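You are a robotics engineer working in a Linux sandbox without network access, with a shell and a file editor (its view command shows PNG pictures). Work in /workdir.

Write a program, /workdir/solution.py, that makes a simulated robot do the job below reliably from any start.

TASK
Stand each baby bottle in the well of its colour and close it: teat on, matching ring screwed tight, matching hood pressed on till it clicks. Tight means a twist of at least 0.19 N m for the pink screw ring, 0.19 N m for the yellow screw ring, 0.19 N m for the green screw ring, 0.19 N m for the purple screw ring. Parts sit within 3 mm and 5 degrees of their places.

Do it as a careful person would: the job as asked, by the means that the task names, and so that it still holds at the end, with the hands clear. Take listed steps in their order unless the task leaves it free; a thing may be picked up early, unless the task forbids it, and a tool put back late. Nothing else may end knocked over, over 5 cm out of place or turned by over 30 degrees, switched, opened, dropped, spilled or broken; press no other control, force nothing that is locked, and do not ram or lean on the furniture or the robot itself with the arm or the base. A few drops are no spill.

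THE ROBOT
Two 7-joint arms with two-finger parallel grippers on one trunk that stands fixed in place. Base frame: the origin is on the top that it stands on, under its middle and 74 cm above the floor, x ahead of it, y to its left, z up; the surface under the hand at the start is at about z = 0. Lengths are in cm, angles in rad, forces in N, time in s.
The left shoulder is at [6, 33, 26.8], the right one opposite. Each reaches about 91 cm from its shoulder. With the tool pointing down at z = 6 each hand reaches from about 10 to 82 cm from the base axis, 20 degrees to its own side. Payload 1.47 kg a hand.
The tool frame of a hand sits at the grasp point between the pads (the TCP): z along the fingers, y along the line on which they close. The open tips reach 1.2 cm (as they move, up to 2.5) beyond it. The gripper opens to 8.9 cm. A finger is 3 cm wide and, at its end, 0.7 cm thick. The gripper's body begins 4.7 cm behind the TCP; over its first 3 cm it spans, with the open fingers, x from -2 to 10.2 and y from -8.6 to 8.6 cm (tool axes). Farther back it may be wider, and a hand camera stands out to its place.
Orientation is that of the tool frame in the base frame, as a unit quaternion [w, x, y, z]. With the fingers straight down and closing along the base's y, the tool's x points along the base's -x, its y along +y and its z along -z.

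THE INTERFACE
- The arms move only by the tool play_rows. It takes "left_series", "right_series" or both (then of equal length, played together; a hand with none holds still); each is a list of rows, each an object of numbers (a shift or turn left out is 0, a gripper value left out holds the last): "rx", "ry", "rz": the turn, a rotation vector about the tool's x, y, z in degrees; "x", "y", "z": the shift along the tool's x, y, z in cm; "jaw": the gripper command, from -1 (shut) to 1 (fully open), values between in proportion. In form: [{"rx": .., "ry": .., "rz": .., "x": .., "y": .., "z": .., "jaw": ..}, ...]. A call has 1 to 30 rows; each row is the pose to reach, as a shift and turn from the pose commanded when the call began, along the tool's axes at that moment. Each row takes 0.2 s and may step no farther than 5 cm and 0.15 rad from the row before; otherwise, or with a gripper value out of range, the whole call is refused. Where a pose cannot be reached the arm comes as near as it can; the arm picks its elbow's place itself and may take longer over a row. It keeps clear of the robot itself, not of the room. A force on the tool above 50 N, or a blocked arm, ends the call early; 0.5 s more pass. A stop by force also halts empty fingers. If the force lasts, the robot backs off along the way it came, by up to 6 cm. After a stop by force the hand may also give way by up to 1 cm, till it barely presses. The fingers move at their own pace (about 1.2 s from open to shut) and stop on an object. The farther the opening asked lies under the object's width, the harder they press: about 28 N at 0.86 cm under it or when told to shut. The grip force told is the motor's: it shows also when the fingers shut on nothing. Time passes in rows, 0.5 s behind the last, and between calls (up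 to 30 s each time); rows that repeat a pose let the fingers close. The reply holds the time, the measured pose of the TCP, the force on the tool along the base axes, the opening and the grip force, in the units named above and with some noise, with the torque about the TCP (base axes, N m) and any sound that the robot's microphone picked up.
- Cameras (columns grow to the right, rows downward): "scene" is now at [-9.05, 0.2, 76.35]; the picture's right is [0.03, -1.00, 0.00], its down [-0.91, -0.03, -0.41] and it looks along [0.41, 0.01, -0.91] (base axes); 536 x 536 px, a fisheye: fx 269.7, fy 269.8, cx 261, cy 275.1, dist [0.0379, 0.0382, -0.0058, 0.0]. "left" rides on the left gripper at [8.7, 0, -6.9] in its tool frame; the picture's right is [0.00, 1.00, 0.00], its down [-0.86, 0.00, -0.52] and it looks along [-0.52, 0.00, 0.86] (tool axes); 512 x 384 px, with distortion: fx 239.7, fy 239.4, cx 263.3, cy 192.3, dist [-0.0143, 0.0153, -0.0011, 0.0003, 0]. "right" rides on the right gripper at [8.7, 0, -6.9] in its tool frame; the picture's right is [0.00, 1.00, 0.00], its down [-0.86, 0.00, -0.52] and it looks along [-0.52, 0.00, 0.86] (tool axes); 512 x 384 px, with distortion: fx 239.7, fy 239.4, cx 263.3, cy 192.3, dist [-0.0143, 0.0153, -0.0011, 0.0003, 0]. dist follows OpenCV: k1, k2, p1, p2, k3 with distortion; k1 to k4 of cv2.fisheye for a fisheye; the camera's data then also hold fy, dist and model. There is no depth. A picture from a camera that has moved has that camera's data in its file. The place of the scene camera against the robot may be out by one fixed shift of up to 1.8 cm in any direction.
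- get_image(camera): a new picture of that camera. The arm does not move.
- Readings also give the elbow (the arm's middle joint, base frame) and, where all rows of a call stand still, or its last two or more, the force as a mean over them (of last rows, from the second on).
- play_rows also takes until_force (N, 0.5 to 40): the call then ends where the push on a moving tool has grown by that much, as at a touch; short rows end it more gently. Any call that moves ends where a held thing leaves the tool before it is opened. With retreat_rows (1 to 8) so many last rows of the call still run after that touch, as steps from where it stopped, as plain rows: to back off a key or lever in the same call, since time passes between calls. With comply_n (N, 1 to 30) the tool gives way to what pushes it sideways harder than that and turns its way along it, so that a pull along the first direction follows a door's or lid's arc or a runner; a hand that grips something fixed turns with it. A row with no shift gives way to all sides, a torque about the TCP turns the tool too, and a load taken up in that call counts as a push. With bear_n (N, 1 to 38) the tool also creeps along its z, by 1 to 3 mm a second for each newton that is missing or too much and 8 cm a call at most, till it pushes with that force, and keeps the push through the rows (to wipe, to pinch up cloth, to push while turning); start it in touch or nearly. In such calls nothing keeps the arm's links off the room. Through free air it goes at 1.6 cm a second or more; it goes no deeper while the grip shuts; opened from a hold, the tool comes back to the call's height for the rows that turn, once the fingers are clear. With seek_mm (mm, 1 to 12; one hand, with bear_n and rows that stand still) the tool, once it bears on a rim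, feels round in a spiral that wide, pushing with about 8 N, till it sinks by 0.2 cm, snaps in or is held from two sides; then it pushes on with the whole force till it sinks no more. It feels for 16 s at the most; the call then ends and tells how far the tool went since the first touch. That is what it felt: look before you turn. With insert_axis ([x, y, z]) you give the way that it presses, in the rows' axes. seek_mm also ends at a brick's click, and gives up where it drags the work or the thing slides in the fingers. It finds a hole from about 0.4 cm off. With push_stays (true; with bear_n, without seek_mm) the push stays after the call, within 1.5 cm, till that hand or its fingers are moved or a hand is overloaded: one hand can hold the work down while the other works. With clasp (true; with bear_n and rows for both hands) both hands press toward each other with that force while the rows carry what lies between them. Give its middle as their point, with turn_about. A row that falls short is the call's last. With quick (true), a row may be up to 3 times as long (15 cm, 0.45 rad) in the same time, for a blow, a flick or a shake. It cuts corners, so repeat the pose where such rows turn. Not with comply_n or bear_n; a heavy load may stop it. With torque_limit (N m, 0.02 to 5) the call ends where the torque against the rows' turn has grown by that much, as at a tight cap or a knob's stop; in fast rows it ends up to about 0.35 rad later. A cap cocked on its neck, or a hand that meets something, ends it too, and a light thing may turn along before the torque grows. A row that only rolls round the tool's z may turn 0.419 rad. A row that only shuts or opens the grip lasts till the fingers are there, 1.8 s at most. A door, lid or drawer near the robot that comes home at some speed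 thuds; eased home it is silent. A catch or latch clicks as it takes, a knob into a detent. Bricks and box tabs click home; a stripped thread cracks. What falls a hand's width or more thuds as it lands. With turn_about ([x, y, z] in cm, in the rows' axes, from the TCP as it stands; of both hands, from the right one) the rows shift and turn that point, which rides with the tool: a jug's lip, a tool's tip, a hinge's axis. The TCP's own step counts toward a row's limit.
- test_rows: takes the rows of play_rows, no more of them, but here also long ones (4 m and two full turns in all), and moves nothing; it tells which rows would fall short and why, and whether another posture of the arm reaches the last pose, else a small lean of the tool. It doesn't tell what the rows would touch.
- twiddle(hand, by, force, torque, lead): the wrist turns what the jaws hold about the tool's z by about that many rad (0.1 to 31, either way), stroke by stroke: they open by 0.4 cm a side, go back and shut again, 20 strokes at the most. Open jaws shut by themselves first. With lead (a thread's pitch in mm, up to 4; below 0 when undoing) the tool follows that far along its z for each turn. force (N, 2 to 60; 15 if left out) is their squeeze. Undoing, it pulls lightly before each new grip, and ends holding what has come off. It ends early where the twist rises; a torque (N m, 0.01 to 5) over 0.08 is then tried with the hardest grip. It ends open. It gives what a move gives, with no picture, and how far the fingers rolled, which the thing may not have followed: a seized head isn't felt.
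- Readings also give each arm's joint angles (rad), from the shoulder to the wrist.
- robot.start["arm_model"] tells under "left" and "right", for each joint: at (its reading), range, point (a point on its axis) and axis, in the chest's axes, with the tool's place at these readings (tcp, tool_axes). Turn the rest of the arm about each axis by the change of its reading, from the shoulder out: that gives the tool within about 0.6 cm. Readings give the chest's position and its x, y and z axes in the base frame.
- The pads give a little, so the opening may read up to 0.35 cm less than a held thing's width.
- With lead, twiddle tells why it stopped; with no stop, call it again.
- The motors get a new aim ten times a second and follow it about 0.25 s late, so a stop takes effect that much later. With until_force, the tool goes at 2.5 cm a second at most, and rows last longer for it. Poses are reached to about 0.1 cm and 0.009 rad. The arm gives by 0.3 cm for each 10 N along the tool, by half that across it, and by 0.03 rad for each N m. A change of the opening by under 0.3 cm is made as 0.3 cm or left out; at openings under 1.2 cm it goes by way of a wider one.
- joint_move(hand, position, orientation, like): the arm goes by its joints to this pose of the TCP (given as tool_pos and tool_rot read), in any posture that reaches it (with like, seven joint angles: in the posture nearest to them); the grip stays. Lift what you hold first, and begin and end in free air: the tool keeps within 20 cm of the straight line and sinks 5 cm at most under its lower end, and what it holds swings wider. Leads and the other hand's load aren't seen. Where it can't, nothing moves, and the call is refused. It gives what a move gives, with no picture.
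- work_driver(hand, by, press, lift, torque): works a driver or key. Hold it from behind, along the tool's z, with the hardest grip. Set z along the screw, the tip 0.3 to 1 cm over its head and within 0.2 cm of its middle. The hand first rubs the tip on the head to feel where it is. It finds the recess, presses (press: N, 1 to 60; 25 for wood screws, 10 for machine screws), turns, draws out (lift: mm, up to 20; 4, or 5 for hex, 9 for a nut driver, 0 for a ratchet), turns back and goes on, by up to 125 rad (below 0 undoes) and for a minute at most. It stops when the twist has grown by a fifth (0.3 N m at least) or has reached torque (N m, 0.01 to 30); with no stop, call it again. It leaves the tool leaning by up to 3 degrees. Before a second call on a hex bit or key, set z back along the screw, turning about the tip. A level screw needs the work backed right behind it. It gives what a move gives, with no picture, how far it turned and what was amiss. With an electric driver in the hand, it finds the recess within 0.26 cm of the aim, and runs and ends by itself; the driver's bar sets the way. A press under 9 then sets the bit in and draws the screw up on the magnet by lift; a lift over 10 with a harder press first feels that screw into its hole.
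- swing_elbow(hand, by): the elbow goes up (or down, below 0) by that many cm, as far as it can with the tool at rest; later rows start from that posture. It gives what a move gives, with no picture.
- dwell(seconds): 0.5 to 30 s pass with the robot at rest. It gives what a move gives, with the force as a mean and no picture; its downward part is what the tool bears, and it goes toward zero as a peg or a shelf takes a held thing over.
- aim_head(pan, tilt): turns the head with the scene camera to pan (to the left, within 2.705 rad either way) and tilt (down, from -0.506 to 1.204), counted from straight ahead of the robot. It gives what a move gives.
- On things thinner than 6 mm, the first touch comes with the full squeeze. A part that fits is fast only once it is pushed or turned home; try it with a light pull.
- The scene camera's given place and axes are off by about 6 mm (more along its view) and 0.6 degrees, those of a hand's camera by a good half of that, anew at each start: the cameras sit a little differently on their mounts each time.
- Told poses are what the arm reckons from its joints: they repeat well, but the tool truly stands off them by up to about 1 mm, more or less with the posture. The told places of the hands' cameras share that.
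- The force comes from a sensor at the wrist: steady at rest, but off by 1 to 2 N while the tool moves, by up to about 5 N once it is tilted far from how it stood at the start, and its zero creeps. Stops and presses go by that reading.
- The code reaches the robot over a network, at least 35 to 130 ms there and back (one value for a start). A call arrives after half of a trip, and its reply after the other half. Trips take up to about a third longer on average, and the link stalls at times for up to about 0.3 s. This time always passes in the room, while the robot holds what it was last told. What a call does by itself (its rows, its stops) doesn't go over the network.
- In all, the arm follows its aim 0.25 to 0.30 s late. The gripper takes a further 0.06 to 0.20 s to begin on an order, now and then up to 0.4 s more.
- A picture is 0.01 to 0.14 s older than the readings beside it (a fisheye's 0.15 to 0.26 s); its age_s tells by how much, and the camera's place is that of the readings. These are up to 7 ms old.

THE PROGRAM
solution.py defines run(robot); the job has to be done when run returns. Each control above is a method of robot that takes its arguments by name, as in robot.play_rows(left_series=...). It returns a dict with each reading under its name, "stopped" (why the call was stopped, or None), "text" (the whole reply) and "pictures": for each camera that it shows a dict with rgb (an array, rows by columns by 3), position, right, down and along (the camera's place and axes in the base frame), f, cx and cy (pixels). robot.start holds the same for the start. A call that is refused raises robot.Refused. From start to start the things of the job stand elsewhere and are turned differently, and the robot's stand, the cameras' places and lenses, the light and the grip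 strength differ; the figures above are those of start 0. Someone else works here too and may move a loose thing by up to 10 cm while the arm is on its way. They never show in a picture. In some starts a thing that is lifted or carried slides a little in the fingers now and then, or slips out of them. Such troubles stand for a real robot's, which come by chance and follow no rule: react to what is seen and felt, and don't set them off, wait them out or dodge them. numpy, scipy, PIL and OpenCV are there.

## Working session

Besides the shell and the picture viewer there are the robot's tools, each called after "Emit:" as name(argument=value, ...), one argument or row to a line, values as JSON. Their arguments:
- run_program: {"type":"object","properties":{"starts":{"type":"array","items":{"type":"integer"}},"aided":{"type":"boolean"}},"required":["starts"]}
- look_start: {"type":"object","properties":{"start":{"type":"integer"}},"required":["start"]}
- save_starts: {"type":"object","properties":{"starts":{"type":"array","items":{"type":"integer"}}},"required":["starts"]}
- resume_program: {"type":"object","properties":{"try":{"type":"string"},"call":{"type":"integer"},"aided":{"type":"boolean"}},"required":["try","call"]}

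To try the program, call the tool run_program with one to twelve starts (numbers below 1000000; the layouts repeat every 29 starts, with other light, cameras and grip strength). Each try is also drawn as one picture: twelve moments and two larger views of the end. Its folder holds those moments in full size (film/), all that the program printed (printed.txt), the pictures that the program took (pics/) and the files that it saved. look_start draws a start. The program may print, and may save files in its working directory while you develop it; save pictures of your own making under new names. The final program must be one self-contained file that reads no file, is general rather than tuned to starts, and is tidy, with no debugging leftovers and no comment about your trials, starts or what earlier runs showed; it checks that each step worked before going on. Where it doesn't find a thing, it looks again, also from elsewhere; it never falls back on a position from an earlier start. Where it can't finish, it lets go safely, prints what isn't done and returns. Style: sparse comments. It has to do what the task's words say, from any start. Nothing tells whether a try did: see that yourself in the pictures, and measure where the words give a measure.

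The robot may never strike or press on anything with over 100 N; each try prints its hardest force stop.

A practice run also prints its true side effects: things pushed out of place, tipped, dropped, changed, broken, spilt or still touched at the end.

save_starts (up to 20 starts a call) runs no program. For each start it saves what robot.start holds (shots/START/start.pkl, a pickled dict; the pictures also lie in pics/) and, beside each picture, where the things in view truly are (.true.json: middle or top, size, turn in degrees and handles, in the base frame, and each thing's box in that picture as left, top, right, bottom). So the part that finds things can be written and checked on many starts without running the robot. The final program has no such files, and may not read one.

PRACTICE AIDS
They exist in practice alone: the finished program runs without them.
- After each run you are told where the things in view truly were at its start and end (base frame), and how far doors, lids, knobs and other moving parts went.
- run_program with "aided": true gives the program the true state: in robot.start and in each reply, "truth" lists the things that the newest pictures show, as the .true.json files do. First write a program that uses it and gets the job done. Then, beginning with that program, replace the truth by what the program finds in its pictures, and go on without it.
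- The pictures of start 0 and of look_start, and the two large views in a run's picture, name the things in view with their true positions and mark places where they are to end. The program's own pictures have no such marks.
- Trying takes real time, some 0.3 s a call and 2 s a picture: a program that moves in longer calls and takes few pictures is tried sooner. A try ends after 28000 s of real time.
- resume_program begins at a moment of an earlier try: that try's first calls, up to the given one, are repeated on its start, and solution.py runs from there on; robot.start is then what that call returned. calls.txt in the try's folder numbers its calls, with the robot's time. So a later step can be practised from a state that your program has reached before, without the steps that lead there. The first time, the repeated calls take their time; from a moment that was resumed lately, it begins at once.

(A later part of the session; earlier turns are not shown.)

Emit:
run_program(
  starts=[93,104,106,95,96,101,113,87,90,99,109,115],
)

```text
start 93: the program ran to its end; ended at 846 s after 511 calls; force stops 0; side effects: none; picture: runs/046_start93/film.png
truly, at the start (base frame, cm): pink baby bottle middle [39.3, -26.0, 5.8], turned 8.0 degrees; bottle teat middle [8.4, 22.3, 2.2], turned 48.0 degrees; yellow baby bottle middle [42.4, 48.4, 5.8], turned -27.0 degrees; bottle teat middle [20.0, -15.7, 2.2], turned -174.0 degrees; green baby bottle middle [31.3, -9.6, 5.8], turned 178.0 degrees; bottle teat middle [10.5, 0.6, 2.2], turned 49.0 degrees; purple baby bottle middle [42.4, -3.8, 5.8], turned 63.0 degrees; bottle teat middle [40.4, 14.9, 2.2], turned 59.0 degrees; pink screw ring middle [27.6, -29.3, 0.9], turned 112.0 degrees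; pink bottle hood middle [43.2, 32.4, 2.3], turned 177.0 degrees; yellow screw ring middle [44.1, -39.8, 0.9], turned -65.0 degrees; yellow bottle hood middle [28.9, 51.6, 2.3], turned 22.0 degrees; green screw ring middle [34.6, 24.4, 0.9], turned 135.0 degrees; green bottle hood middle [12.1, -10.5, 2.3], turned 70.0 degrees; purple screw ring middle [25.8, 37.3, 0.9], turned 64.0 degrees; purple bottle hood middle [32.7, -2.2, 2.3], turned -176.0 degrees
truly, at the end (base frame, cm): pink baby bottle middle [25.1, 23.2, 6.6], turned -57.0 degrees; yellow baby bottle middle [25.1, 14.4, 6.6], turned 127.0 degrees; green baby bottle middle [25.1, 5.6, 6.6], turned 56.0 degrees; purple baby bottle middle [24.9, -3.2, 6.6], turned -79.0 degrees; pink screw ring middle [25.1, 23.2, 12.2], turned 180.0 degrees; pink bottle hood middle [25.1, 23.2, 14.8], turned 146.0 degrees; yellow screw ring middle [25.1, 14.4, 12.1], turned 51.0 degrees; yellow bottle hood middle [25.1, 14.4, 14.8], turned -61.0 degrees; green screw ring middle [25.1, 5.6, 12.1], turned 143.0 degrees; green bottle hood middle [25.1, 5.6, 14.8], turned 70.0 degrees; purple screw ring middle [24.9, -3.2, 12.1], turned 47.0 degrees; purple bottle hood middle [24.9, -3.2, 14.8], turned -175.0 degrees
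pink: done
yellow: done
green: done
purple: done

start 104: the program ran to its end; ended at 941 s after 527 calls; force stops 0; side effects: none; picture: runs/046_start104/film.png
truly, at the start (base frame, cm): pink baby bottle middle [39.7, -60.7, 5.8], turned -7.0 degrees; bottle teat middle [29.1, 20.5, 2.2], turned 169.0 degrees; yellow baby bottle middle [44.7, 18.3, 5.8], turned -148.0 degrees; bottle teat middle [39.4, -12.7, 2.2], turned -127.0 degrees; green baby bottle middle [24.2, -51.4, 5.8], turned -139.0 degrees; bottle teat middle [27.4, -34.0, 2.2], turned 42.0 degrees; purple baby bottle middle [17.9, -14.5, 5.8], turned 98.0 degrees; bottle teat middle [10.4, -9.3, 2.2], turned -61.0 degrees; pink screw ring middle [40.4, -35.9, 0.9], turned -92.0 degrees; pink bottle hood middle [36.8, 5.0, 2.3], turned 85.0 degrees; yellow screw ring middle [38.8, -50.4, 0.9], turned 7.0 degrees; yellow bottle hood middle [42.2, 32.7, 2.3], turned 11.0 degrees; green screw ring middle [11.9, 3.0, 0.9], turned 38.0 degrees; green bottle hood middle [20.0, -37.9, 2.3], turned 86.0 degrees; purple screw ring middle [18.1, 19.4, 0.9], turned 66.0 degrees; purple bottle hood middle [38.7, -23.9, 2.3], turned -59.0 degrees
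truly, at the end (base frame, cm): pink baby bottle middle [24.9, 3.1, 6.6], turned -46.0 degrees; yellow baby bottle middle [25.1, -5.6, 6.6], turned 64.0 degrees; bottle teat middle [25.0, -14.3, 14.1], turned 100.0 degrees; green baby bottle middle [25.2, -14.3, 6.6], turned 101.0 degrees; purple baby bottle middle [25.2, -23.0, 6.6], turned -14.0 degrees; pink screw ring middle [24.9, 3.1, 12.1], turned 15.0 degrees; pink bottle hood middle [24.9, 3.1, 14.8], turned 94.0 degrees; yellow screw ring middle [25.1, -5.6, 12.2], turned 147.0 degrees; yellow bottle hood middle [25.1, -5.6, 14.8], turned -47.0 degrees; green screw ring middle [25.2, -14.3, 12.1], turned 48.0 degrees; green bottle hood middle [25.2, -14.3, 14.8], turned 145.0 degrees; purple screw ring middle [25.2, -23.0, 12.1], turned 47.0 degrees; purple bottle hood middle [25.2, -23.0, 14.8], turned -18.0 degrees; leaflet middle [59.2, -10.0, 13.3], turned -92.0 degrees
pink: done
yellow: done
green: done
purple: done

start 106: the program ran to its end; ended at 1112 s after 585 calls; force stops 0; side effects: none; picture: runs/046_start106/film.png
truly, at the start (base frame, cm): pink baby bottle middle [43.3, -44.3, 5.8], turned -114.0 degrees; bottle teat middle [44.9, 17.7, 2.2], turned -123.0 degrees; yellow baby bottle middle [42.1, 8.6, 5.8], turned 48.0 degrees; bottle teat middle [42.7, -3.2, 2.2], turned 33.0 degrees; green baby bottle middle [26.9, -40.8, 5.8], turned -51.0 degrees; bottle teat middle [46.0, -55.7, 2.2], turned -169.0 degrees; purple baby bottle middle [6.5, 23.2, 5.8], turned 2.0 degrees; bottle teat middle [42.1, -11.3, 2.2], turned 113.0 degrees; pink screw ring middle [31.2, -59.5, 0.9], turned 144.0 degrees; pink bottle hood middle [10.2, 3.4, 2.3], turned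 -42.0 degrees; yellow screw ring middle [8.5, -22.5, 0.9], turned 28.0 degrees; yellow bottle hood middle [22.2, 16.4, 2.3], turned 53.0 degrees; green screw ring middle [43.5, -30.7, 0.9], turned 113.0 degrees; green bottle hood middle [34.2, -29.4, 2.3], turned 178.0 degrees; purple screw ring middle [31.2, 24.8, 0.9], turned -167.0 degrees; purple bottle hood middle [33.8, -9.0, 2.3], turned -1.0 degrees
truly, at the end (base frame, cm): pink baby bottle middle [25.1, 3.3, 6.6], turned -169.0 degrees; bottle teat middle [25.2, 3.4, 14.1], turned 80.0 degrees; yellow baby bottle middle [25.0, -5.6, 6.6], turned -81.0 degrees; bottle teat middle [25.0, -5.5, 14.1], turned -117.0 degrees; green baby bottle middle [25.1, -14.3, 6.6], turned -137.0 degrees; purple baby bottle middle [25.0, -23.1, 6.6], turned -43.0 degrees; bottle teat middle [25.2, -14.2, 14.1], turned -12.0 degrees; pink screw ring middle [25.1, 3.3, 12.1], turned -66.0 degrees; pink bottle hood middle [25.1, 3.3, 14.8], turned -64.0 degrees; yellow screw ring middle [25.0, -5.6, 12.1], turned 51.0 degrees; yellow bottle hood middle [25.0, -5.6, 14.8], turned 22.0 degrees; green screw ring middle [25.1, -14.3, 12.1], turned -170.0 degrees; green bottle hood middle [25.1, -14.3, 14.8], turned -142.0 degrees; purple screw ring middle [25.0, -23.1, 12.1], turned -162.0 degrees; purple bottle hood middle [25.0, -23.1, 14.8], turned -28.0 degrees; leaflet middle [62.5, -6.4, 13.3], turned -92.0 degrees
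pink: done
yellow: done
green: done
purple: done

start 95: the program ran to its end; ended at 849 s after 507 calls; force stops 0; side effects: none; picture: runs/046_start95/film.png
truly, at the start (base frame, cm): pink baby bottle middle [30.7, -45.5, 5.8], turned -94.0 degrees; bottle teat middle [32.0, 19.4, 2.2], turned -81.0 degrees; yellow baby bottle middle [29.5, 11.1, 5.8], turned 115.0 degrees; bottle teat middle [33.4, -6.8, 2.2], turned 59.0 degrees; green baby bottle middle [31.8, -30.9, 5.8], turned 53.0 degrees; bottle teat middle [22.1, -41.2, 2.2], turned -103.0 degrees; purple baby bottle middle [40.1, 13.5, 5.8], turned -90.0 degrees; bottle teat middle [38.3, 6.0, 2.2], turned -17.0 degrees; pink screw ring middle [40.0, -44.0, 0.9], turned -170.0 degrees; pink bottle hood middle [42.4, -12.4, 2.3], turned 179.0 degrees; yellow screw ring middle [49.3, -54.1, 0.9], turned 25.0 degrees; yellow bottle hood middle [35.7, 28.7, 2.3], turned -44.0 degrees; green screw ring middle [9.8, 8.1, 0.9], turned -16.0 degrees; green bottle hood middle [49.0, -35.6, 2.3], turned -133.0 degrees; purple screw ring middle [14.2, 25.2, 0.9], turned -176.0 degrees; purple bottle hood middle [42.6, -2.7, 2.3], turned -42.0 degrees
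truly, at the end (base frame, cm): pink baby bottle middle [25.0, 3.2, 6.6], turned -142.0 degrees; yellow baby bottle middle [25.0, -5.5, 6.6], turned -16.0 degrees; bottle teat middle [25.2, -14.3, 14.1], turned -55.0 degrees; green baby bottle middle [25.1, -14.3, 6.6], turned -31.0 degrees; purple baby bottle middle [25.0, -23.2, 6.6], turned 100.0 degrees; pink screw ring middle [25.0, 3.2, 12.1], turned -44.0 degrees; pink bottle hood middle [25.0, 3.2, 14.8], turned -146.0 degrees; yellow screw ring middle [25.0, -5.5, 12.1], turned 164.0 degrees; yellow bottle hood middle [25.0, -5.5, 14.8], turned -105.0 degrees; green screw ring middle [25.1, -14.3, 12.2], turned 16.0 degrees; green bottle hood middle [25.1, -14.3, 14.8], turned -86.0 degrees; purple screw ring middle [25.0, -23.2, 12.1], turned -105.0 degrees; purple bottle hood middle [25.0, -23.2, 14.8], turned -54.0 degrees; leaflet middle [59.9, -7.9, 13.3], turned -93.0 degrees
pink: done
yellow: done
green: done
purple: done

start 96: the program ran to its end; ended at 957 s after 546 calls; force stops 0; side effects: none; picture: runs/046_start96/film.png
truly, at the start (base frame, cm): pink baby bottle middle [43.2, -28.0, 5.8], turned -18.0 degrees; bottle teat middle [35.1, -0.4, 2.2], turned -101.0 degrees; yellow baby bottle middle [8.3, 7.9, 5.8], turned 47.0 degrees; bottle teat middle [43.1, -19.9, 2.2], turned -140.0 degrees; green baby bottle middle [29.1, -37.2, 5.8], turned -107.0 degrees; bottle teat middle [34.3, -54.1, 2.2], turned 126.0 degrees; purple baby bottle middle [45.3, -5.6, 5.8], turned -92.0 degrees; bottle teat middle [16.2, -4.2, 2.2], turned 14.0 degrees; pink bottle hood middle [37.4, 15.8, 2.3], turned 149.0 degrees; yellow bottle hood middle [41.5, 29.2, 2.3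], turned -111.0 degrees; green screw ring middle [33.0, -10.4, 0.9], turned 84.0 degrees; green bottle hood middle [6.2, -20.7, 2.3], turned -112.0 degrees; purple screw ring middle [28.7, 31.3, 0.9], turned 80.0 degrees; purple bottle hood middle [41.9, -43.7, 2.3], turned 44.0 degrees; leaflet middle [60.5, -3.7, 13.3], turned -92.0 degrees
truly, at the end (base frame, cm): pink baby bottle middle [25.0, 3.3, 6.6], turned -95.0 degrees; yellow baby bottle middle [25.1, -5.6, 6.6], turned -75.0 degrees; bottle teat middle [24.9, -14.4, 14.1], turned 131.0 degrees; green baby bottle middle [25.0, -14.4, 6.6], turned -177.0 degrees; bottle teat middle [24.9, -23.2, 14.1], turned 73.0 degrees; purple baby bottle middle [24.9, -23.1, 6.6], turned 135.0 degrees; pink screw ring middle [25.0, 3.3, 12.1], turned -39.0 degrees; pink bottle hood middle [25.0, 3.3, 14.8], turned 158.0 degrees; yellow screw ring middle [25.1, -5.6, 12.1], turned -79.0 degrees; yellow bottle hood middle [25.1, -5.6, 14.8], turned 170.0 degrees; green screw ring middle [25.0, -14.4, 12.1], turned 123.0 degrees; green bottle hood middle [25.0, -14.4, 14.8], turned -152.0 degrees; purple screw ring middle [24.9, -23.1, 12.1], turned 86.0 degrees; purple bottle hood middle [24.9, -23.1, 14.8], turned 85.0 degrees; leaflet middle [60.5, -3.7, 13.3], turned -92.0 degrees
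pink: done
yellow: done
green: done
purple: done

start 101: the program ran to its end; ended at 842 s after 506 calls; force stops 0; side effects: none; picture: runs/046_start101/film.png
truly, at the start (base frame, cm): pink baby bottle middle [46.2, -12.8, 5.8], turned -83.0 degrees; bottle teat middle [39.5, 40.9, 2.2], turned -178.0 degrees; yellow baby bottle middle [19.6, 35.7, 5.8], turned -140.0 degrees; bottle teat middle [8.1, -9.9, 2.2], turned 71.0 degrees; green baby bottle middle [17.6, -6.2, 5.8], turned -145.0 degrees; bottle teat middle [6.0, -18.1, 2.2], turned -2.0 degrees; purple baby bottle middle [35.2, -9.0, 5.8], turned -80.0 degrees; bottle teat middle [34.3, -31.1, 2.2], turned 122.0 degrees; pink screw ring middle [44.2, -34.2, 0.9], turned 164.0 degrees; pink bottle hood middle [35.1, 13.2, 2.3], turned -51.0 degrees; yellow screw ring middle [34.4, -42.9, 0.9], turned 94.0 degrees; yellow bottle hood middle [38.2, 29.4, 2.3], turned 71.0 degrees; green screw ring middle [32.7, 3.4, 0.9], turned -90.0 degrees; green bottle hood middle [24.2, -39.0, 2.3], turned 99.0 degrees; purple screw ring middle [30.1, 41.0, 0.9], turned 85.0 degrees; purple bottle hood middle [35.2, -20.9, 2.3], turned 169.0 degrees
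truly, at the end (base frame, cm): pink baby bottle middle [24.9, 13.3, 6.6], turned 139.0 degrees; yellow baby bottle middle [25.0, 4.5, 6.6], turned 34.0 degrees; green baby bottle middle [25.1, -4.3, 6.6], turned 79.0 degrees; bottle teat middle [25.2, -4.2, 14.1], turned -161.0 degrees; purple baby bottle middle [24.9, -13.3, 6.6], turned 132.0 degrees; pink screw ring middle [24.9, 13.3, 12.1], turned -84.0 degrees; pink bottle hood middle [24.9, 13.3, 14.8], turned -61.0 degrees; yellow screw ring middle [25.0, 4.5, 12.1], turned -116.0 degrees; yellow bottle hood middle [25.0, 4.5, 14.8], turned 25.0 degrees; green screw ring middle [25.1, -4.3, 12.1], turned -47.0 degrees; green bottle hood middle [25.1, -4.3, 14.8], turned 174.0 degrees; purple screw ring middle [24.9, -13.3, 12.1], turned 30.0 degrees; purple bottle hood middle [24.9, -13.3, 14.8], turned -164.0 degrees
pink: done
yellow: done
green: done
purple: done

start 113: the program ran to its end; ended at 1066 s after 616 calls; force stops 0; side effects: none; picture: runs/046_start113/film.png
truly, at the start (base frame, cm): pink baby bottle middle [40.4, -28.4, 5.8], turned 78.0 degrees; bottle teat middle [22.1, 34.8, 2.2], turned 178.0 degrees; yellow baby bottle middle [45.5, 32.4, 5.8], turned -47.0 degrees; bottle teat middle [3.1, -21.3, 2.2], turned 154.0 degrees; green baby bottle middle [31.2, -1.7, 5.8], turned -59.0 degrees; bottle teat middle [17.5, -41.7, 2.2], turned -148.0 degrees; purple baby bottle middle [31.4, 37.0, 5.8], turned -57.0 degrees; bottle teat middle [5.1, -12.8, 2.2], turned -115.0 degrees; pink screw ring middle [31.5, -23.6, 0.9], turned 143.0 degrees; pink bottle hood middle [28.5, 10.1, 2.3], turned 153.0 degrees; yellow screw ring middle [29.4, -34.1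, 0.9], turned 50.0 degrees; yellow bottle hood middle [35.2, 23.0, 2.3], turned 155.0 degrees; green screw ring middle [10.5, 11.1, 0.9], turned 48.0 degrees; green bottle hood middle [39.4, -44.1, 2.3], turned -142.0 degrees; purple screw ring middle [25.6, 26.5, 0.9], turned 99.0 degrees; purple bottle hood middle [39.5, 6.9, 2.3], turned -5.0 degrees
truly, at the end (base frame, cm): pink baby bottle middle [20.1, 13.1, 6.6], turned -3.0 degrees; yellow baby bottle middle [20.0, 4.5, 6.6], turned 113.0 degrees; bottle teat middle [20.0, -4.3, 14.1], turned -133.0 degrees; green baby bottle middle [20.1, -4.3, 6.6], turned 156.0 degrees; bottle teat middle [20.1, -13.0, 14.1], turned 166.0 degrees; purple baby bottle middle [20.1, -13.1, 6.6], turned -175.0 degrees; pink screw ring middle [20.1, 13.1, 12.1], turned -115.0 degrees; pink bottle hood middle [20.1, 13.1, 14.8], turned 145.0 degrees; yellow screw ring middle [20.0, 4.5, 12.1], turned 151.0 degrees; yellow bottle hood middle [20.0, 4.5, 14.8], turned 119.0 degrees; green screw ring middle [20.1, -4.3, 12.1], turned 82.0 degrees; green bottle hood middle [20.1, -4.3, 14.8], turned -54.0 degrees; purple screw ring middle [20.1, -13.1, 12.1], turned 121.0 degrees; purple bottle hood middle [20.1, -13.1, 14.8], turned -2.0 degrees; leaflet middle [56.7, 1.5, 13.3], turned -99.0 degrees
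Setback: the teat did not get there: stopped in row 9 (right hand): the held thing left the tool; the commanded pose is now the measured one
Setback: the pink hood did not get there: stopped in row 5 (right hand): the held thing left the tool; the commanded pose is now the measured one
pink: done
yellow: done
green: done
purple: done

start 87: the program ran to its end; ended at 897 s after 508 calls; force stops 0; side effects: none; picture: runs/046_start87/film.png
truly, at the start (base frame, cm): pink baby bottle middle [52.7, -27.6, 5.8], turned 43.0 degrees; bottle teat middle [21.4, 38.7, 2.2], turned -135.0 degrees; yellow baby bottle middle [32.6, 26.2, 5.8], turned -28.0 degrees; bottle teat middle [18.7, -21.4, 2.2], turned -134.0 degrees; green baby bottle middle [9.5, -11.4, 5.8], turned 1.0 degrees; bottle teat middle [33.0, -10.7, 2.2], turned -52.0 degrees; purple baby bottle middle [41.8, 19.4, 5.8], turned 0.0 degrees; bottle teat middle [8.3, 18.9, 2.2], turned 135.0 degrees; pink screw ring middle [35.6, -20.5, 0.9], turned 109.0 degrees; pink bottle hood middle [32.7, 14.9, 2.3], turned -77.0 degrees; yellow screw ring middle [30.2, -42.7, 0.9], turned 113.0 degrees; yellow bottle hood middle [42.4, 6.7, 2.3], turned -77.0 degrees; green screw ring middle [34.3, 2.3, 0.9], turned -90.0 degrees; green bottle hood middle [42.3, -48.3, 2.3], turned 76.0 degrees; purple screw ring middle [17.9, 28.8, 0.9], turned 16.0 degrees; purple bottle hood middle [43.0, -3.4, 2.3], turned -75.0 degrees
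truly, at the end (base frame, cm): pink baby bottle middle [24.9, 13.1, 6.6], turned -22.0 degrees; yellow baby bottle middle [24.9, 4.5, 6.6], turned -171.0 degrees; bottle teat middle [25.1, -13.3, 14.1], turned 120.0 degrees; green baby bottle middle [24.9, -4.5, 6.6], turned -144.0 degrees; bottle teat middle [25.0, -4.5, 14.1], turned 173.0 degrees; purple baby bottle middle [25.1, -13.3, 6.6], turned -165.0 degrees; pink screw ring middle [24.9, 13.1, 12.1], turned -172.0 degrees; pink bottle hood middle [24.9, 13.1, 14.8], turned -96.0 degrees; yellow screw ring middle [24.9, 4.5, 12.1], turned -130.0 degrees; yellow bottle hood middle [24.9, 4.5, 14.8], turned -65.0 degrees; green screw ring middle [24.9, -4.5, 12.1], turned -33.0 degrees; green bottle hood middle [24.9, -4.5, 14.8], turned 156.0 degrees; purple screw ring middle [25.1, -13.3, 12.1], turned 28.0 degrees; purple bottle hood middle [25.1, -13.3, 14.8], turned -64.0 degrees
pink: done
yellow: done
green: done
purple: done

start 90: the program ran to its end; ended at 877 s after 510 calls; force stops 0; side effects: none; picture: runs/046_start90/film.png
truly, at the start (base frame, cm): pink baby bottle middle [33.8, -26.0, 5.8], turned -39.0 degrees; bottle teat middle [29.8, 28.8, 2.2], turned -146.0 degrees; yellow baby bottle middle [32.2, 16.5, 5.8], turned -81.0 degrees; bottle teat middle [8.5, -22.8, 2.2], turned 177.0 degrees; green baby bottle middle [35.9, -48.3, 5.8], turned -153.0 degrees; bottle teat middle [36.4, -36.8, 2.2], turned -138.0 degrees; purple baby bottle middle [45.9, -5.4, 5.8], turned -97.0 degrees; bottle teat middle [37.0, 8.1, 2.2], turned 4.0 degrees; pink screw ring middle [54.8, -27.5, 0.9], turned 114.0 degrees; pink bottle hood middle [6.9, 20.5, 2.3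], turned 26.0 degrees; yellow screw ring middle [10.2, -14.5, 0.9], turned -32.0 degrees; yellow bottle hood middle [45.6, 31.9, 2.3], turned 34.0 degrees; green screw ring middle [37.5, 0.4, 0.9], turned -25.0 degrees; green bottle hood middle [27.7, -36.2, 2.3], turned 24.0 degrees; purple screw ring middle [22.1, 32.2, 0.9], turned -81.0 degrees; purple bottle hood middle [39.0, -14.0, 2.3], turned -72.0 degrees
truly, at the end (base frame, cm): pink baby bottle middle [24.9, 13.3, 6.6], turned -124.0 degrees; yellow baby bottle middle [25.1, 4.3, 6.6], turned 157.0 degrees; bottle teat middle [25.1, -4.2, 14.1], turned 67.0 degrees; green baby bottle middle [25.1, -4.3, 6.6], turned 157.0 degrees; purple baby bottle middle [24.9, -13.2, 6.6], turned 151.0 degrees; pink screw ring middle [24.9, 13.3, 12.1], turned -140.0 degrees; pink bottle hood middle [24.9, 13.3, 14.8], turned 49.0 degrees; yellow screw ring middle [25.1, 4.3, 12.2], turned 19.0 degrees; yellow bottle hood middle [25.1, 4.3, 14.8], turned -7.0 degrees; green screw ring middle [25.1, -4.3, 12.1], turned 25.0 degrees; green bottle hood middle [25.1, -4.3, 14.8], turned 84.0 degrees; purple screw ring middle [24.9, -13.2, 12.1], turned -53.0 degrees; purple bottle hood middle [24.9, -13.2, 14.8], turned -43.0 degrees
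pink: done
yellow: done
green: done
purple: done

start 99: the program ran to its end; ended at 1001 s after 542 calls; force stops 0; side effects: none; picture: runs/046_start99/film.png
truly, at the start (base frame, cm): pink baby bottle middle [43.9, -10.2, 5.8], turned -138.0 degrees; bottle teat middle [24.8, 43.4, 2.2], turned 91.0 degrees; yellow baby bottle middle [48.0, 28.8, 5.8], turned 179.0 degrees; bottle teat middle [51.8, -34.7, 2.2], turned -155.0 degrees; green baby bottle middle [33.3, -33.7, 5.8], turned -154.0 degrees; bottle teat middle [19.5, -38.6, 2.2], turned 114.0 degrees; purple baby bottle middle [42.5, 3.9, 5.8], turned 76.0 degrees; bottle teat middle [13.7, 14.6, 2.2], turned -169.0 degrees; pink screw ring middle [28.3, -24.9, 0.9], turned -101.0 degrees; pink bottle hood middle [37.9, 15.7, 2.3], turned 169.0 degrees; yellow screw ring middle [33.8, -1.5, 0.9], turned -177.0 degrees; yellow bottle hood middle [34.6, 27.9, 2.3], turned 103.0 degrees; green screw ring middle [34.5, 6.7, 0.9], turned 96.0 degrees; green bottle hood middle [43.1, -46.5, 2.3], turned -10.0 degrees; purple screw ring middle [16.4, 23.5, 0.9], turned -69.0 degrees; purple bottle hood middle [41.8, -22.8, 2.3], turned 163.0 degrees
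truly, at the end (base frame, cm): pink baby bottle middle [25.1, 13.2, 6.6], turned 68.0 degrees; yellow baby bottle middle [25.2, 4.2, 6.6], turned 12.0 degrees; bottle teat middle [24.9, -4.4, 14.1], turned 132.0 degrees; green baby bottle middle [25.0, -4.5, 6.6], turned 131.0 degrees; bottle teat middle [25.0, -13.0, 14.1], turned 61.0 degrees; purple baby bottle middle [25.1, -13.1, 6.6], turned -57.0 degrees; pink screw ring middle [25.1, 13.2, 12.1], turned -50.0 degrees; pink bottle hood middle [25.1, 13.2, 14.8], turned 175.0 degrees; yellow screw ring middle [25.2, 4.2, 12.1], turned -159.0 degrees; yellow bottle hood middle [25.2, 4.2, 14.8], turned 55.0 degrees; green screw ring middle [25.0, -4.5, 12.1], turned 104.0 degrees; green bottle hood middle [25.0, -4.5, 14.8], turned 66.0 degrees; purple screw ring middle [25.1, -13.1, 12.1], turned -52.0 degrees; purple bottle hood middle [25.1, -13.1, 14.8], turned -155.0 degrees
pink: done
yellow: done
green: done
purple: done

start 109: the program ran to its end; ended at 967 s after 577 calls; force stops 0; side effects: none; picture: runs/046_start109/film.png
truly, at the start (base frame, cm): pink baby bottle middle [46.7, -40.1, 5.8], turned -74.0 degrees; bottle teat middle [13.2, 4.0, 2.2], turned -90.0 degrees; yellow baby bottle middle [28.6, 41.4, 5.8], turned 46.0 degrees; bottle teat middle [12.5, -17.0, 2.2], turned -137.0 degrees; green baby bottle middle [32.9, -39.1, 5.8], turned -21.0 degrees; bottle teat middle [34.7, -7.5, 2.2], turned -84.0 degrees; purple baby bottle middle [16.3, 23.5, 5.8], turned -125.0 degrees; bottle teat middle [34.3, 19.1, 2.2], turned -71.0 degrees; pink screw ring middle [28.6, -25.1, 0.9], turned 114.0 degrees; pink bottle hood middle [43.9, -6.3, 2.3], turned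 115.0 degrees; yellow screw ring middle [15.8, -5.3, 0.9], turned 170.0 degrees; yellow bottle hood middle [39.8, 40.8, 2.3], turned 55.0 degrees; green screw ring middle [33.2, 6.7, 0.9], turned -108.0 degrees; green bottle hood middle [49.8, -24.6, 2.3], turned 80.0 degrees; purple screw ring middle [43.7, 9.0, 0.9], turned -138.0 degrees; purple bottle hood middle [37.9, -16.1, 2.3], turned 174.0 degrees
truly, at the end (base frame, cm): pink baby bottle middle [25.1, 13.1, 6.6], turned -113.0 degrees; yellow baby bottle middle [25.1, 4.4, 6.6], turned -149.0 degrees; green baby bottle middle [25.1, -4.5, 6.6], turned -84.0 degrees; bottle teat middle [25.2, -4.4, 14.1], turned 129.0 degrees; purple baby bottle middle [25.1, -13.1, 6.6], turned 71.0 degrees; pink screw ring middle [25.1, 13.1, 12.2], turned -102.0 degrees; pink bottle hood middle [25.1, 13.1, 14.8], turned 141.0 degrees; yellow screw ring middle [25.1, 4.4, 12.1], turned -115.0 degrees; yellow bottle hood middle [25.1, 4.4, 14.8], turned -24.0 degrees; green screw ring middle [25.1, -4.5, 12.1], turned -124.0 degrees; green bottle hood middle [25.1, -4.5, 14.8], turned 118.0 degrees; purple screw ring middle [25.1, -13.1, 12.1], turned -133.0 degrees; purple bottle hood middle [25.1, -13.1, 14.8], turned -148.0 degrees
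pink: done
yellow: done
green: done
purple: done

start 115: the program ran to its end; ended at 899 s after 519 calls; force stops 0; side effects: none; picture: runs/046_start115/film.png
truly, at the start (base frame, cm): pink baby bottle middle [41.5, -14.7, 5.8], turned 19.0 degrees; bottle teat middle [8.0, 12.6, 2.2], turned 174.0 degrees; yellow baby bottle middle [31.3, 11.3, 5.8], turned 20.0 degrees; bottle teat middle [39.7, 8.6, 2.2], turned 162.0 degrees; green baby bottle middle [41.4, -33.8, 5.8], turned 179.0 degrees; bottle teat middle [50.0, -46.5, 2.2], turned -95.0 degrees; purple baby bottle middle [41.7, -0.1, 5.8], turned -43.0 degrees; bottle teat middle [43.0, 16.0, 2.2], turned -93.0 degrees; pink screw ring middle [35.3, -64.4, 0.9], turned 173.0 degrees; pink bottle hood middle [32.6, 2.8, 2.3], turned -93.0 degrees; yellow bottle hood middle [38.5, 29.0, 2.3], turned -115.0 degrees; green screw ring middle [12.6, -18.2, 0.9], turned 47.0 degrees; green bottle hood middle [30.7, -45.0, 2.3], turned -64.0 degrees; purple screw ring middle [8.1, 22.7, 0.9], turned 66.0 degrees; purple bottle hood middle [31.6, -36.5, 2.3], turned 170.0 degrees; leaflet middle [60.3, -19.8, 13.3], turned -98.0 degrees
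truly, at the end (base frame, cm): pink baby bottle middle [25.1, 3.3, 6.6], turned -113.0 degrees; yellow baby bottle middle [25.0, -5.5, 6.6], turned -102.0 degrees; bottle teat middle [25.2, -14.3, 14.1], turned 10.0 degrees; green baby bottle middle [25.1, -14.3, 6.6], turned 104.0 degrees; purple baby bottle middle [24.9, -23.2, 6.6], turned 178.0 degrees; pink screw ring middle [25.1, 3.3, 12.2], turned -27.0 degrees; pink bottle hood middle [25.1, 3.3, 14.8], turned -83.0 degrees; yellow screw ring middle [25.0, -5.5, 12.1], turned 98.0 degrees; yellow bottle hood middle [25.0, -5.5, 14.8], turned -174.0 degrees; green screw ring middle [25.1, -14.3, 12.2], turned 85.0 degrees; green bottle hood middle [25.1, -14.3, 14.8], turned 5.0 degrees; purple screw ring middle [24.9, -23.2, 12.1], turned 146.0 degrees; purple bottle hood middle [24.9, -23.2, 14.8], turned -146.0 degrees; leaflet middle [60.3, -19.8, 13.3], turned -98.0 degrees
pink: done
yellow: done
green: done
purple: done
```

View /workdir/runs/046_start113/film.png

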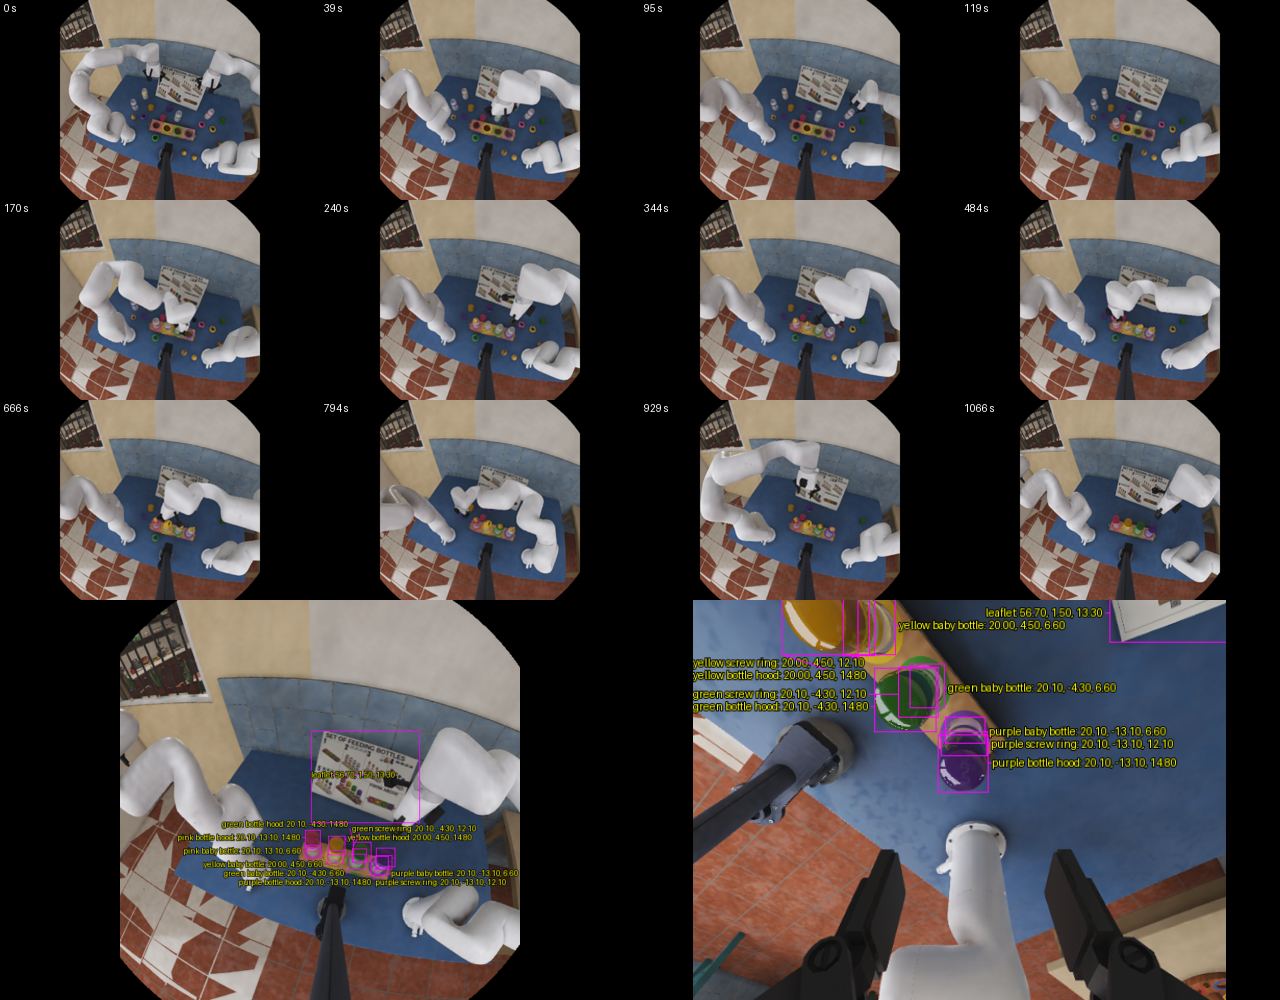

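```bash
cd /workdir && cmp solution.py final_046.py; ls runs/046_start113; cat runs/046_start113/printed.txt; head -c 1500 runs/046_start113/calls.txt; echo; grep -n "def " solution.py | sed -n '95,200p'
```

```text
calls.txt
film
film.png
pics
printed.txt
solution.py
Setback: the teat did not get there: stopped in row 9 (right hand): the held thing left the tool; the commanded pose is now the measured one
Setback: the pink hood did not get there: stopped in row 5 (right hand): the held thing left the tool; the commanded pose is now the measured one
pink: done
yellow: done
green: done
purple: done
1 1.4 s play_rows
2 2.5 s play_rows
3 6.7 s joint_move
4 10.4 s joint_move
5 10.5 s get_image
6 12.5 s joint_move
7 12.6 s get_image
8 14.6 s joint_move
9 14.7 s get_image
10 17.1 s joint_move
11 19.3 s joint_move
12 19.4 s get_image
13 21.4 s joint_move
14 21.5 s get_image
15 23.5 s joint_move
16 23.6 s get_image
17 27.5 s joint_move
18 27.6 s test_rows
19 29.2 s play_rows
20 29.2 s get_image
21 29.3 s test_rows
22 32.5 s play_rows
23 32.6 s get_image
24 32.7 s test_rows
25 36.0 s play_rows
26 36.1 s get_image
27 36.2 s test_rows
28 39.4 s play_rows
29 39.5 s get_image
30 40.8 s play_rows
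31 45.5 s joint_move
32 49.3 s joint_move
33 49.4 s test_rows
34 51.0 s play_rows
35 51.1 s get_image
36 51.2 s test_rows
37 54.4 s play_rows
38 54.5 s get_image
39 54.6 s test_rows
40 57.9 s play_rows
41 58.0 s get_image
42 58.1 s test_rows
43 61.3 s play_rows
44 61.4 s get_image
45 83.0 s play_rows
46 87.4 s joint_move
47 90.0 s joint_move
48 90.1 s test_rows
49 91.5 s play_rows
50 91.6 s get_image
51 92.4 s play_rows
52 95.2 s play_rows
53 95.3 s get_image
54 98.5 s play_rows
55 100.2 s play_rows
56 100.2 s get_image
57 100.4 s test_rows
58 106.0 s play_rows
59 106.1 s get_image
60 106.9 s play_rows
61 111.1 s play_rows
62 112.5 s play_rows
63 114.1 s play_rows
64 114.2 s get_image
65 115.8 s play_rows
66 119.1 s joint_move
67 122.3 s joint_move
68 122.4 s test_rows
69 123.8 s play_rows
70 123.9 s get_image
71 124.7 s play_rows
72 127.5 s play_rows
73 127.6 s get_image
74 130.9 s play_ro
874:    def upright_at(self, foot, spin=0.0):
881:def robot_distance(points, arms):
889:def nearness(gap, tight, roomy):
894:def stances(arm, arms, room, places, frames, leans, width, hover, between=()):
934:def stances_round(arm, arms, room, foot, holds, width, hover, between=()):
942:def set_downs(kind, foot, axis, headlong):
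964:def righting_stances(arm, arms, room, part, point):
982:def righting_choices(arms, room, part):
991:def pinches(arms, room, part):
1001:def nudges(arms, room, part):
1006:    def gap(points):
1022:def varied(choices, count):
1034:def descent(stance):
1038:def dense(poses, step):
1057:    def __init__(self, robot):
1066:    def other(self, arm):
1069:    def swing(self, arm, place, frame, fold=0, joints=None, busy_at=()):
1076:    def gate(self, arm, place):
1083:    def withdraw(self, arm):
1091:    def park(self, arm, *places):
1102:    def enter(self, stance, width, onward=(), bound_for=()):
1115:    def enter_any(self, choices, width, bound_for=()):
1120:    def overview(self, arm, headings, radius=36.0):
1128:    def find_wells(self, views):
1137:    def look_round(self, arm, place, lowest, spread=0.0):
1149:    def calibrate(self, arm):
1159:    def missing(self):
1165:    def find_parts(self, views, upset, least):
1184:    def survey(self, views=()):
1198:    def prepare(self):
1222:    def locate(self, view, part, half=1.5):
1234:    def reconsider(self, view, part):
1246:    def find_again(self, view, part):
1253:    def look_from_aside(self, arm):
1266:    def follow_part(self, arm, part):
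1286:    def inspect(self, view, resting=False):
1304:        def fitted(down=0.0, forward=0.0, angle=0.0):
1318:    def sight_seat(self, arm, view, colour):
1327:    def confirm(self, arm, part):
1342:    def stack(self, colour):
1345:    def seat(self, arm, kind, colour):
1348:    def choices(self, part, colour=None, room=None):
1365:    def pick(self, part, colour=None):
1394:    def carry_path(self, arm, goal, load):
1414:    def carry(self, seat, height, between=()):
1430:    def release(self, foot=None, home=None):
1440:    def free_spots(self, near):
1452:    def set_aside(self):
1464:    def stand_up(self):
1484:    def lay_down(self):
1496:    def fish_out(self, part):
1510:    def nudge(self, part):
1523:    def make_room(self, part):
1535:    def insert(self, colour):
1566:    def loose(self, colour, kind):
1573:    def bring(self, colour, kind):
1588:    def retrieve(self, colour, kind):
1610:    def clear_corners(self):
1623:    def over_bottle(self, colour, height, width):
1628:    def strokes(self, colour):
1642:    def screw(self, colour):
1654:        def rolled_from(frame):
1657:        def take(height, closing):
1664:        def twist(angle, step, push, limit):
1696:    def press(self, colour):
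1718:    def free_hands(self):
1733:    def attempt(self, action, *args):
1745:    def progress(self, colour):
1748:    def advance(self, colour):
1759:    def work(self):
1770:def run(robot):
```

```bash
cd /workdir && sed -n 1,60p solution.py; echo ...; sed -n 1530,1779p solution.py
```

```text
"""Stands four baby bottles in their wells and closes each with teat, screw ring and hood.

Lengths are in cm, forces in N and torques in N m. A part's place is the middle of its foot.
"""
from contextlib import suppress
from copy import copy
from dataclasses import dataclass, field
from functools import reduce
from itertools import islice

import cv2
import numpy as np
from scipy.optimize import least_squares
from scipy.spatial.transform import Rotation, Slerp

UP, LEVEL = np.eye(3)[2], np.eye(3)[:2]
COLOURS = ("pink", "yellow", "green", "purple")
HUES = {"pink": (296, 364), "yellow": (38, 72), "green": (82, 205), "purple": (226, 292), "amber": (20, 62),
        "table": (195, 232)}
TABLE_TINT, TABLE_HUE = np.array([0.71, 1.0, 1.44]), 216

# Outlines as (radius, height above the foot).
PROFILES = {
    "bottle": np.array([(2.42, 0.0), (2.68, 0.4), (2.68, 9.2), (2.1, 11.6)]),
    "teat": np.array([(1.5, 0.0), (2.1, 0.5), (2.1, 0.72), (0.55, 3.8), (0.36, 4.3)]),
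    "ring": np.array([(2.72, 0.0), (2.78, 1.25), (2.44, 1.76)]),
    "hood": np.array([(2.72, 0.0), (2.58, 3.46), (2.4, 3.92), (1.48, 4.5)]),
}
# How a fallen part can come to rest, as (tilt, height of its foot), and how far up its axis it is then held.
FALLEN = {"bottle": [(90, 2.7), (45, 1.7), (60, 2.1), (75, 2.5), (102, 4.5)], "teat": [(114, 2.2)],
          "ring": [(90, 2.76), (180, 1.76)], "hood": [(90, 2.72), (180, 4.5)]}
WAIST = {"bottle": 8.0, "teat": 1.0, "ring": 0.7, "hood": 2.0}
SOFT = {"teat": 3.5, "hood": 5.4}  # the width that these have where they are gripped, before they give
BAND_RADIUS, BAND = 2.72, (7.28, 8.6)
RIM = (2.8, 3.78)
RACK_TOP, WELL_FLOOR, WELL_PITCH = 3.4, 0.8, 8.8
CARD = (19.3, 42.0, 26.5)
TABLE_EDGE = -5.0

# How far the fingertips reach past the TCP, by opening.
REACH = ([3.0, 4.2, 5.5, 7.0, 8.9], [2.5, 2.39, 2.18, 1.86, 1.24])
FULL_OPEN = 8.9
CAMERA = np.array([8.7, 0, -6.9])


def unit(v):
    return v / (np.linalg.norm(v, axis=-1, keepdims=True) + 1e-12)


def dot(a, b):
    return np.sum(a * b, axis=-1, keepdims=True)


def ramp(x, low, high):
    return np.clip((x - low) / (high - low), 0, 1)


def wrap(angle):
    return (angle + np.pi) % (2 * np.pi) - np.pi

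...
        self.shifts.reverse()
        if not any(shift(part) for shift in self.shifts):
            raise Setback(f"the {part} is out of reach")
        self.survey()

    def insert(self, colour):
        """Lowers the part into its place and lets go once it is all the way down; False if it needs a new grip."""
        grasp, taken = self.grasp, copy(self.grasp)
        arm, part, grip = grasp.arm, grasp.part, GRIPS[grasp.part.kind]
        for attempt in range(4):
            view = arm.look()
            self.inspect(view)
            if abs(grasp.lean - taken.lean) > 0.25 or np.linalg.norm(grasp.foot - taken.foot) > grip.slides:
                return False
            self.sight_seat(arm, view.without(grasp.pose.shell()), colour)
            seat = self.seat(arm, part.kind, colour) + level(2.4 * attempt) * 0.06 * max(attempt - 1, 0)
            arm.settle(*grasp.upright_at(np.r_[seat[:2], grip.aims_at], 0.13 * (-1) ** attempt if attempt else 0.0))
            arm.clicked = False
            arm.lower(grasp.upright_at(seat - UP * 0.5)[0], grip.push, 0.25)
            if part.kind == "ring" and grip.leeway < grasp.pose.foot[2] - seat[2] < 1.2:
                arm.bear(6, seek_mm=3, insert_axis=(-UP @ arm.frame).tolist())
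            if not grasp.holds:
                raise Setback(f"the {part} slipped out")
            if grasp.pose.foot[2] - seat[2] < grip.leeway:
                break
            arm.move(grasp.upright_at(np.r_[seat[:2], grip.aims_at])[0])
        else:
            return False
        if part.kind == "hood" and not arm.clicked:
            arm.push(24)
        part.fast, deep = part.kind in LAID, grasp.pose.foot[2] < 12.8
        self.release(seat, colour)
        part.fast |= part.kind == "hood" and deep and arm.clicked
        self.confirm(arm, part)
        return True

    def loose(self, colour, kind):
        parts = [part for part in self.room.parts if part.kind == kind and part.colour in (None, colour) and not part.home]
        if not parts:
            raise Setback(f"no {kind} was found")
        towards = self.room.wells[colour] - self.room.wells[COLOURS[-1]]
        return max(parts, key=lambda part: (part.upright, part.spot @ towards))

    def bring(self, colour, kind):
        """Takes a part to its place, by way of a free place on the table where one move will not do."""
        part = None
        for _ in range(8):
            part = part if part in self.room.parts else self.loose(colour, kind)
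            if self.pick(part, colour):
                seat = self.seat(self.grasp.arm, kind, colour)
                if part.upright and self.carry(seat, GRIPS[kind].passes_at, self.stack(colour)) and self.insert(colour):
                    return
            elif not self.pick(part):
                self.make_room(part)
                continue
            self.set_aside()
        raise Setback(f"there is no way to take the {part} to its place")

    def retrieve(self, colour, kind):
        """Looks whether a missing part has come down on the rack or its bottle, and takes it off if it sits askew."""
        well, stack, shade = self.room.wells[colour], self.stack(colour), None if kind == "teat" else colour
        arm = min(self.arms, key=lambda arm: abs(np.linalg.norm(well - arm.chain.base) - 42))
        views = [view.without(*(part.shell() for part in stack if part.kind == "ring"))
                 for view in islice(self.look_round(arm, well, 25.0 if stack else 21.0, 7.0), 4)]
        seat, empty = self.seat(arm, kind, colour), [other for other in COLOURS if not stack + self.stack(other)]
        pose = search_perched(views, kind, shade, seat, [self.seat(arm, kind, other) for other in empty if other != colour])
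        if pose is None:
            return False
        part = Part(kind, shade, *pose, views=tuple(views))
        if np.linalg.norm((part.middle - seat)[:2]) < 0.5 and (kind == "hood" or part.axis[2] > 0.988):
            self.room.parts.append(Part(kind, shade, seat, home=colour, fast=kind in LAID))
            return True
        self.room.parts.append(part)
        if not self.pick(part):
            raise Setback(f"the {part} is out of reach")
        self.set_aside()
        if kind == "ring":
            self.room.parts.remove(stack[-1])  # the teat may have come along
        return True

    def clear_corners(self):
        """Moves out the parts that would be hard to get at once the bottles stand in the rack."""
        for part in [part for part in self.room.parts if part.kind != "bottle"]:
            later = Room([other for other in self.room.parts if other.kind != "bottle"], self.room.wells, self.room.card)
            later.parts += [Part(kind, None, np.r_[well[:2], GRIPS[kind].rests_at], home=colour)
                            for kind in ("bottle", "hood") for colour, well in self.room.wells.items()]
            if part in self.room.parts and robot_distance(part.spot, self.arms) < 14:
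                costs = [min([cost for cost, _ in self.choices(part, room=room)] + [99]) for room in (self.room, later)]
                if costs[1] > max(11, costs[0] + 3) and self.pick(part):
                    self.set_aside()

    # ------------------------------------------------------------ closing a bottle

    def over_bottle(self, colour, height, width):
        return [stance for arm in self.arms for stance in
                stances_round(arm, self.arms, self.room, np.r_[self.seat(arm, "ring", colour)[:2], height],
                              {0.0: np.zeros(3)}, width, HOVER + 1, self.stack(colour))]

    def strokes(self, colour):
        """(stance, angle) for each unbroken range through which a wrist can roll over the bottle, best first."""
        runs = []
        for stance in sorted(self.over_bottle(colour, 14.0, 7.0), key=lambda s: (s.arm.side, s.fold, s.roll)):
            last = runs[-1][-1] if runs else None
            if last and last.arm is stance.arm and last.fold == stance.fold and stance.roll - last.roll < 0.25:
                runs[-1].append(stance)
            else:
                runs.append([stance])
        spans = [run[skip:skip + count] for run in runs for count in (31, 16, 8)
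                 for skip in range(0, len(run) - 6, count // 4 + 1)]
        spans.sort(key=lambda run: np.mean([stance.cost for stance in run]) + 90 / len(run))
        return [(run[0], run[-1].roll - run[0].roll) for run in spans]

    def screw(self, colour):
        """Runs the ring down, then tightens it by its narrow top under a firm push that keeps the bottle from turning."""
        for stance, span in self.strokes(colour)[:12]:
            rolled = [(stance.place, stance.frame @ turn(UP * angle)) for angle in np.linspace(0, span, 6)[1:]]
            if self.enter(stance, 7.0, rolled):
                break
        else:
            raise Setback("no hand gets at the ring")
        arm, ring = stance.arm, self.stack(colour)[-1]
        self.sight_seat(arm, arm.look(), colour)
        spot = self.seat(arm, "ring", colour) * [1, 1, 0]

        def rolled_from(frame):
            return (turn_of(frame.T @ arm.frame)[2] + 0.3) % (2 * np.pi) - 0.3

        def take(height, closing):
            """Rolls back to the start of a stroke and grips the ring; gives the opening."""
            angle = rolled_from(stance.frame)
            arm.settle(spot + UP * height, stance.frame @ turn(UP * angle))
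            arm.roll(-angle, 0.4, then=closing)
            return arm.width

        def twist(angle, step, push, limit):
            """Turns the ring under a push and lets go; gives whether the torque stopped it and how far it went."""
            before = arm.frame
            arm.roll(angle, step, bear_n=push, torque_limit=float(np.clip(limit - arm.torque[2], 0.2, 0.6)))
            stopped, went = "torque" in (arm.stopped or ""), rolled_from(before)
            if push > 20 and not arm.stopped:
                arm.bear(2.0)
            arm.set_jaws(7.0)
            return stopped, went

        turned, needed, stops = 0.0, 11.3, 0
        for _ in range(20):
            if turned < needed - 0.1:
                if not 5.1 < take(14.3 - min(0.05 * turned, 0.5), 4.0) < 5.9:
                    raise Setback("the ring is not on the bottle")
                stopped, went = twist((needed - turned) / np.ceil((needed - turned) / span), 0.3, 11, 0.3)
                turned = needed if stopped else turned + went
            elif take(15.0, 3.6) > 5.1:
                arm.set_jaws(7.0)
                needed += 3.5
            else:
                arm.bear(37)
                stopped, went = twist(min(span, 1.6), 0.06, 37, 0.36)
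                stops += stopped
                if stops >= 2 and stopped and went < 0.4:
                    break
        else:
            raise Setback("the ring does not get tight")
        ring.foot, ring.fast = spot + UP * 11.3, True
        arm.rise(HOVER + 2)
        self.confirm(arm, ring)

    def press(self, colour):
        """Presses the hood on with the shut fingertips."""
        hood = self.stack(colour)[-1]
        stance = self.enter_any(sorted(self.over_bottle(colour, 19.0, 0.0), key=lambda stance: stance.cost), 0.0)
        if stance is None:
            raise Setback(f"no hand gets at the {hood}")
        arm, spot = stance.arm, self.seat(stance.arm, "hood", colour) * [1, 1, 0]
        arm.set_jaws(0.0)
        arm.settle(spot + UP * arm.aim[2], stance.frame)
        arm.clicked = False
        arm.lower(spot + UP * 19.0, 3, 0.25)
        arm.push(28)
        hood.fast = arm.clicked
        arm.rise(HOVER + 3)
        arm.set_jaws(7.0)
        if not hood.fast:
            self.room.parts.remove(hood)
            raise Setback(f"the {hood} does not click")
        self.confirm(arm, hood)

    # ------------------------------------------------------------ the whole job

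    def free_hands(self):
        """Puts down what is held and lifts the hands clear."""
        if self.grasp and self.grasp.holds:
            with suppress(*self.troubles):
                self.set_aside()
        if self.grasp and self.grasp.holds:
            with suppress(*self.troubles):
                self.lay_down()
        self.grasp = None
        for arm in self.arms:
            if arm.parked is None:
                with suppress(*self.troubles):
                    arm.set_jaws(7.0)
                    self.withdraw(arm)

    def attempt(self, action, *args):
        """Does one step; if it goes wrong, frees the hands and finds out where everything is now."""
        try:
            action(*args)
            return True
        except self.troubles as trouble:
            print("Setback:", trouble)
        self.free_hands()
        with suppress(*self.troubles):
            self.survey()
        return False

    def progress(self, colour):
        return sum(part.fast for part in self.stack(colour))

    def advance(self, colour):
        done = self.progress(colour)
        kind = list(GRIPS)[done]
        if len(self.stack(colour)) == done:
            if not ((kind, None if kind == "teat" else colour) in self.missing() and self.retrieve(colour, kind)):
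                self.bring(colour, kind)
        elif kind == "ring":
            self.screw(colour)
        else:
            self.press(colour)

    def work(self):
        self.prepare()
        self.attempt(self.clear_corners) or self.attempt(self.clear_corners)
        setbacks = dict.fromkeys(COLOURS, 0)
        for patience in (3, 6):
            for goal in range(1, len(GRIPS) + 1):
                for colour in COLOURS:
                    while self.progress(colour) < goal and setbacks[colour] < patience:
                        setbacks[colour] += not self.attempt(self.advance, colour)


def run(robot):
    job = Job(robot)
    try:
        job.work()
    except job.troubles as trouble:
        print("Giving up:", trouble)
    job.free_hands()
    for colour in COLOURS:
        left = ["bottle in its well", "teat on", "ring screwed tight", "hood clicked on"][job.progress(colour):]
        print(f"{colour}: " + ("not done: " + ", ".join(left) if left else "done"))
```

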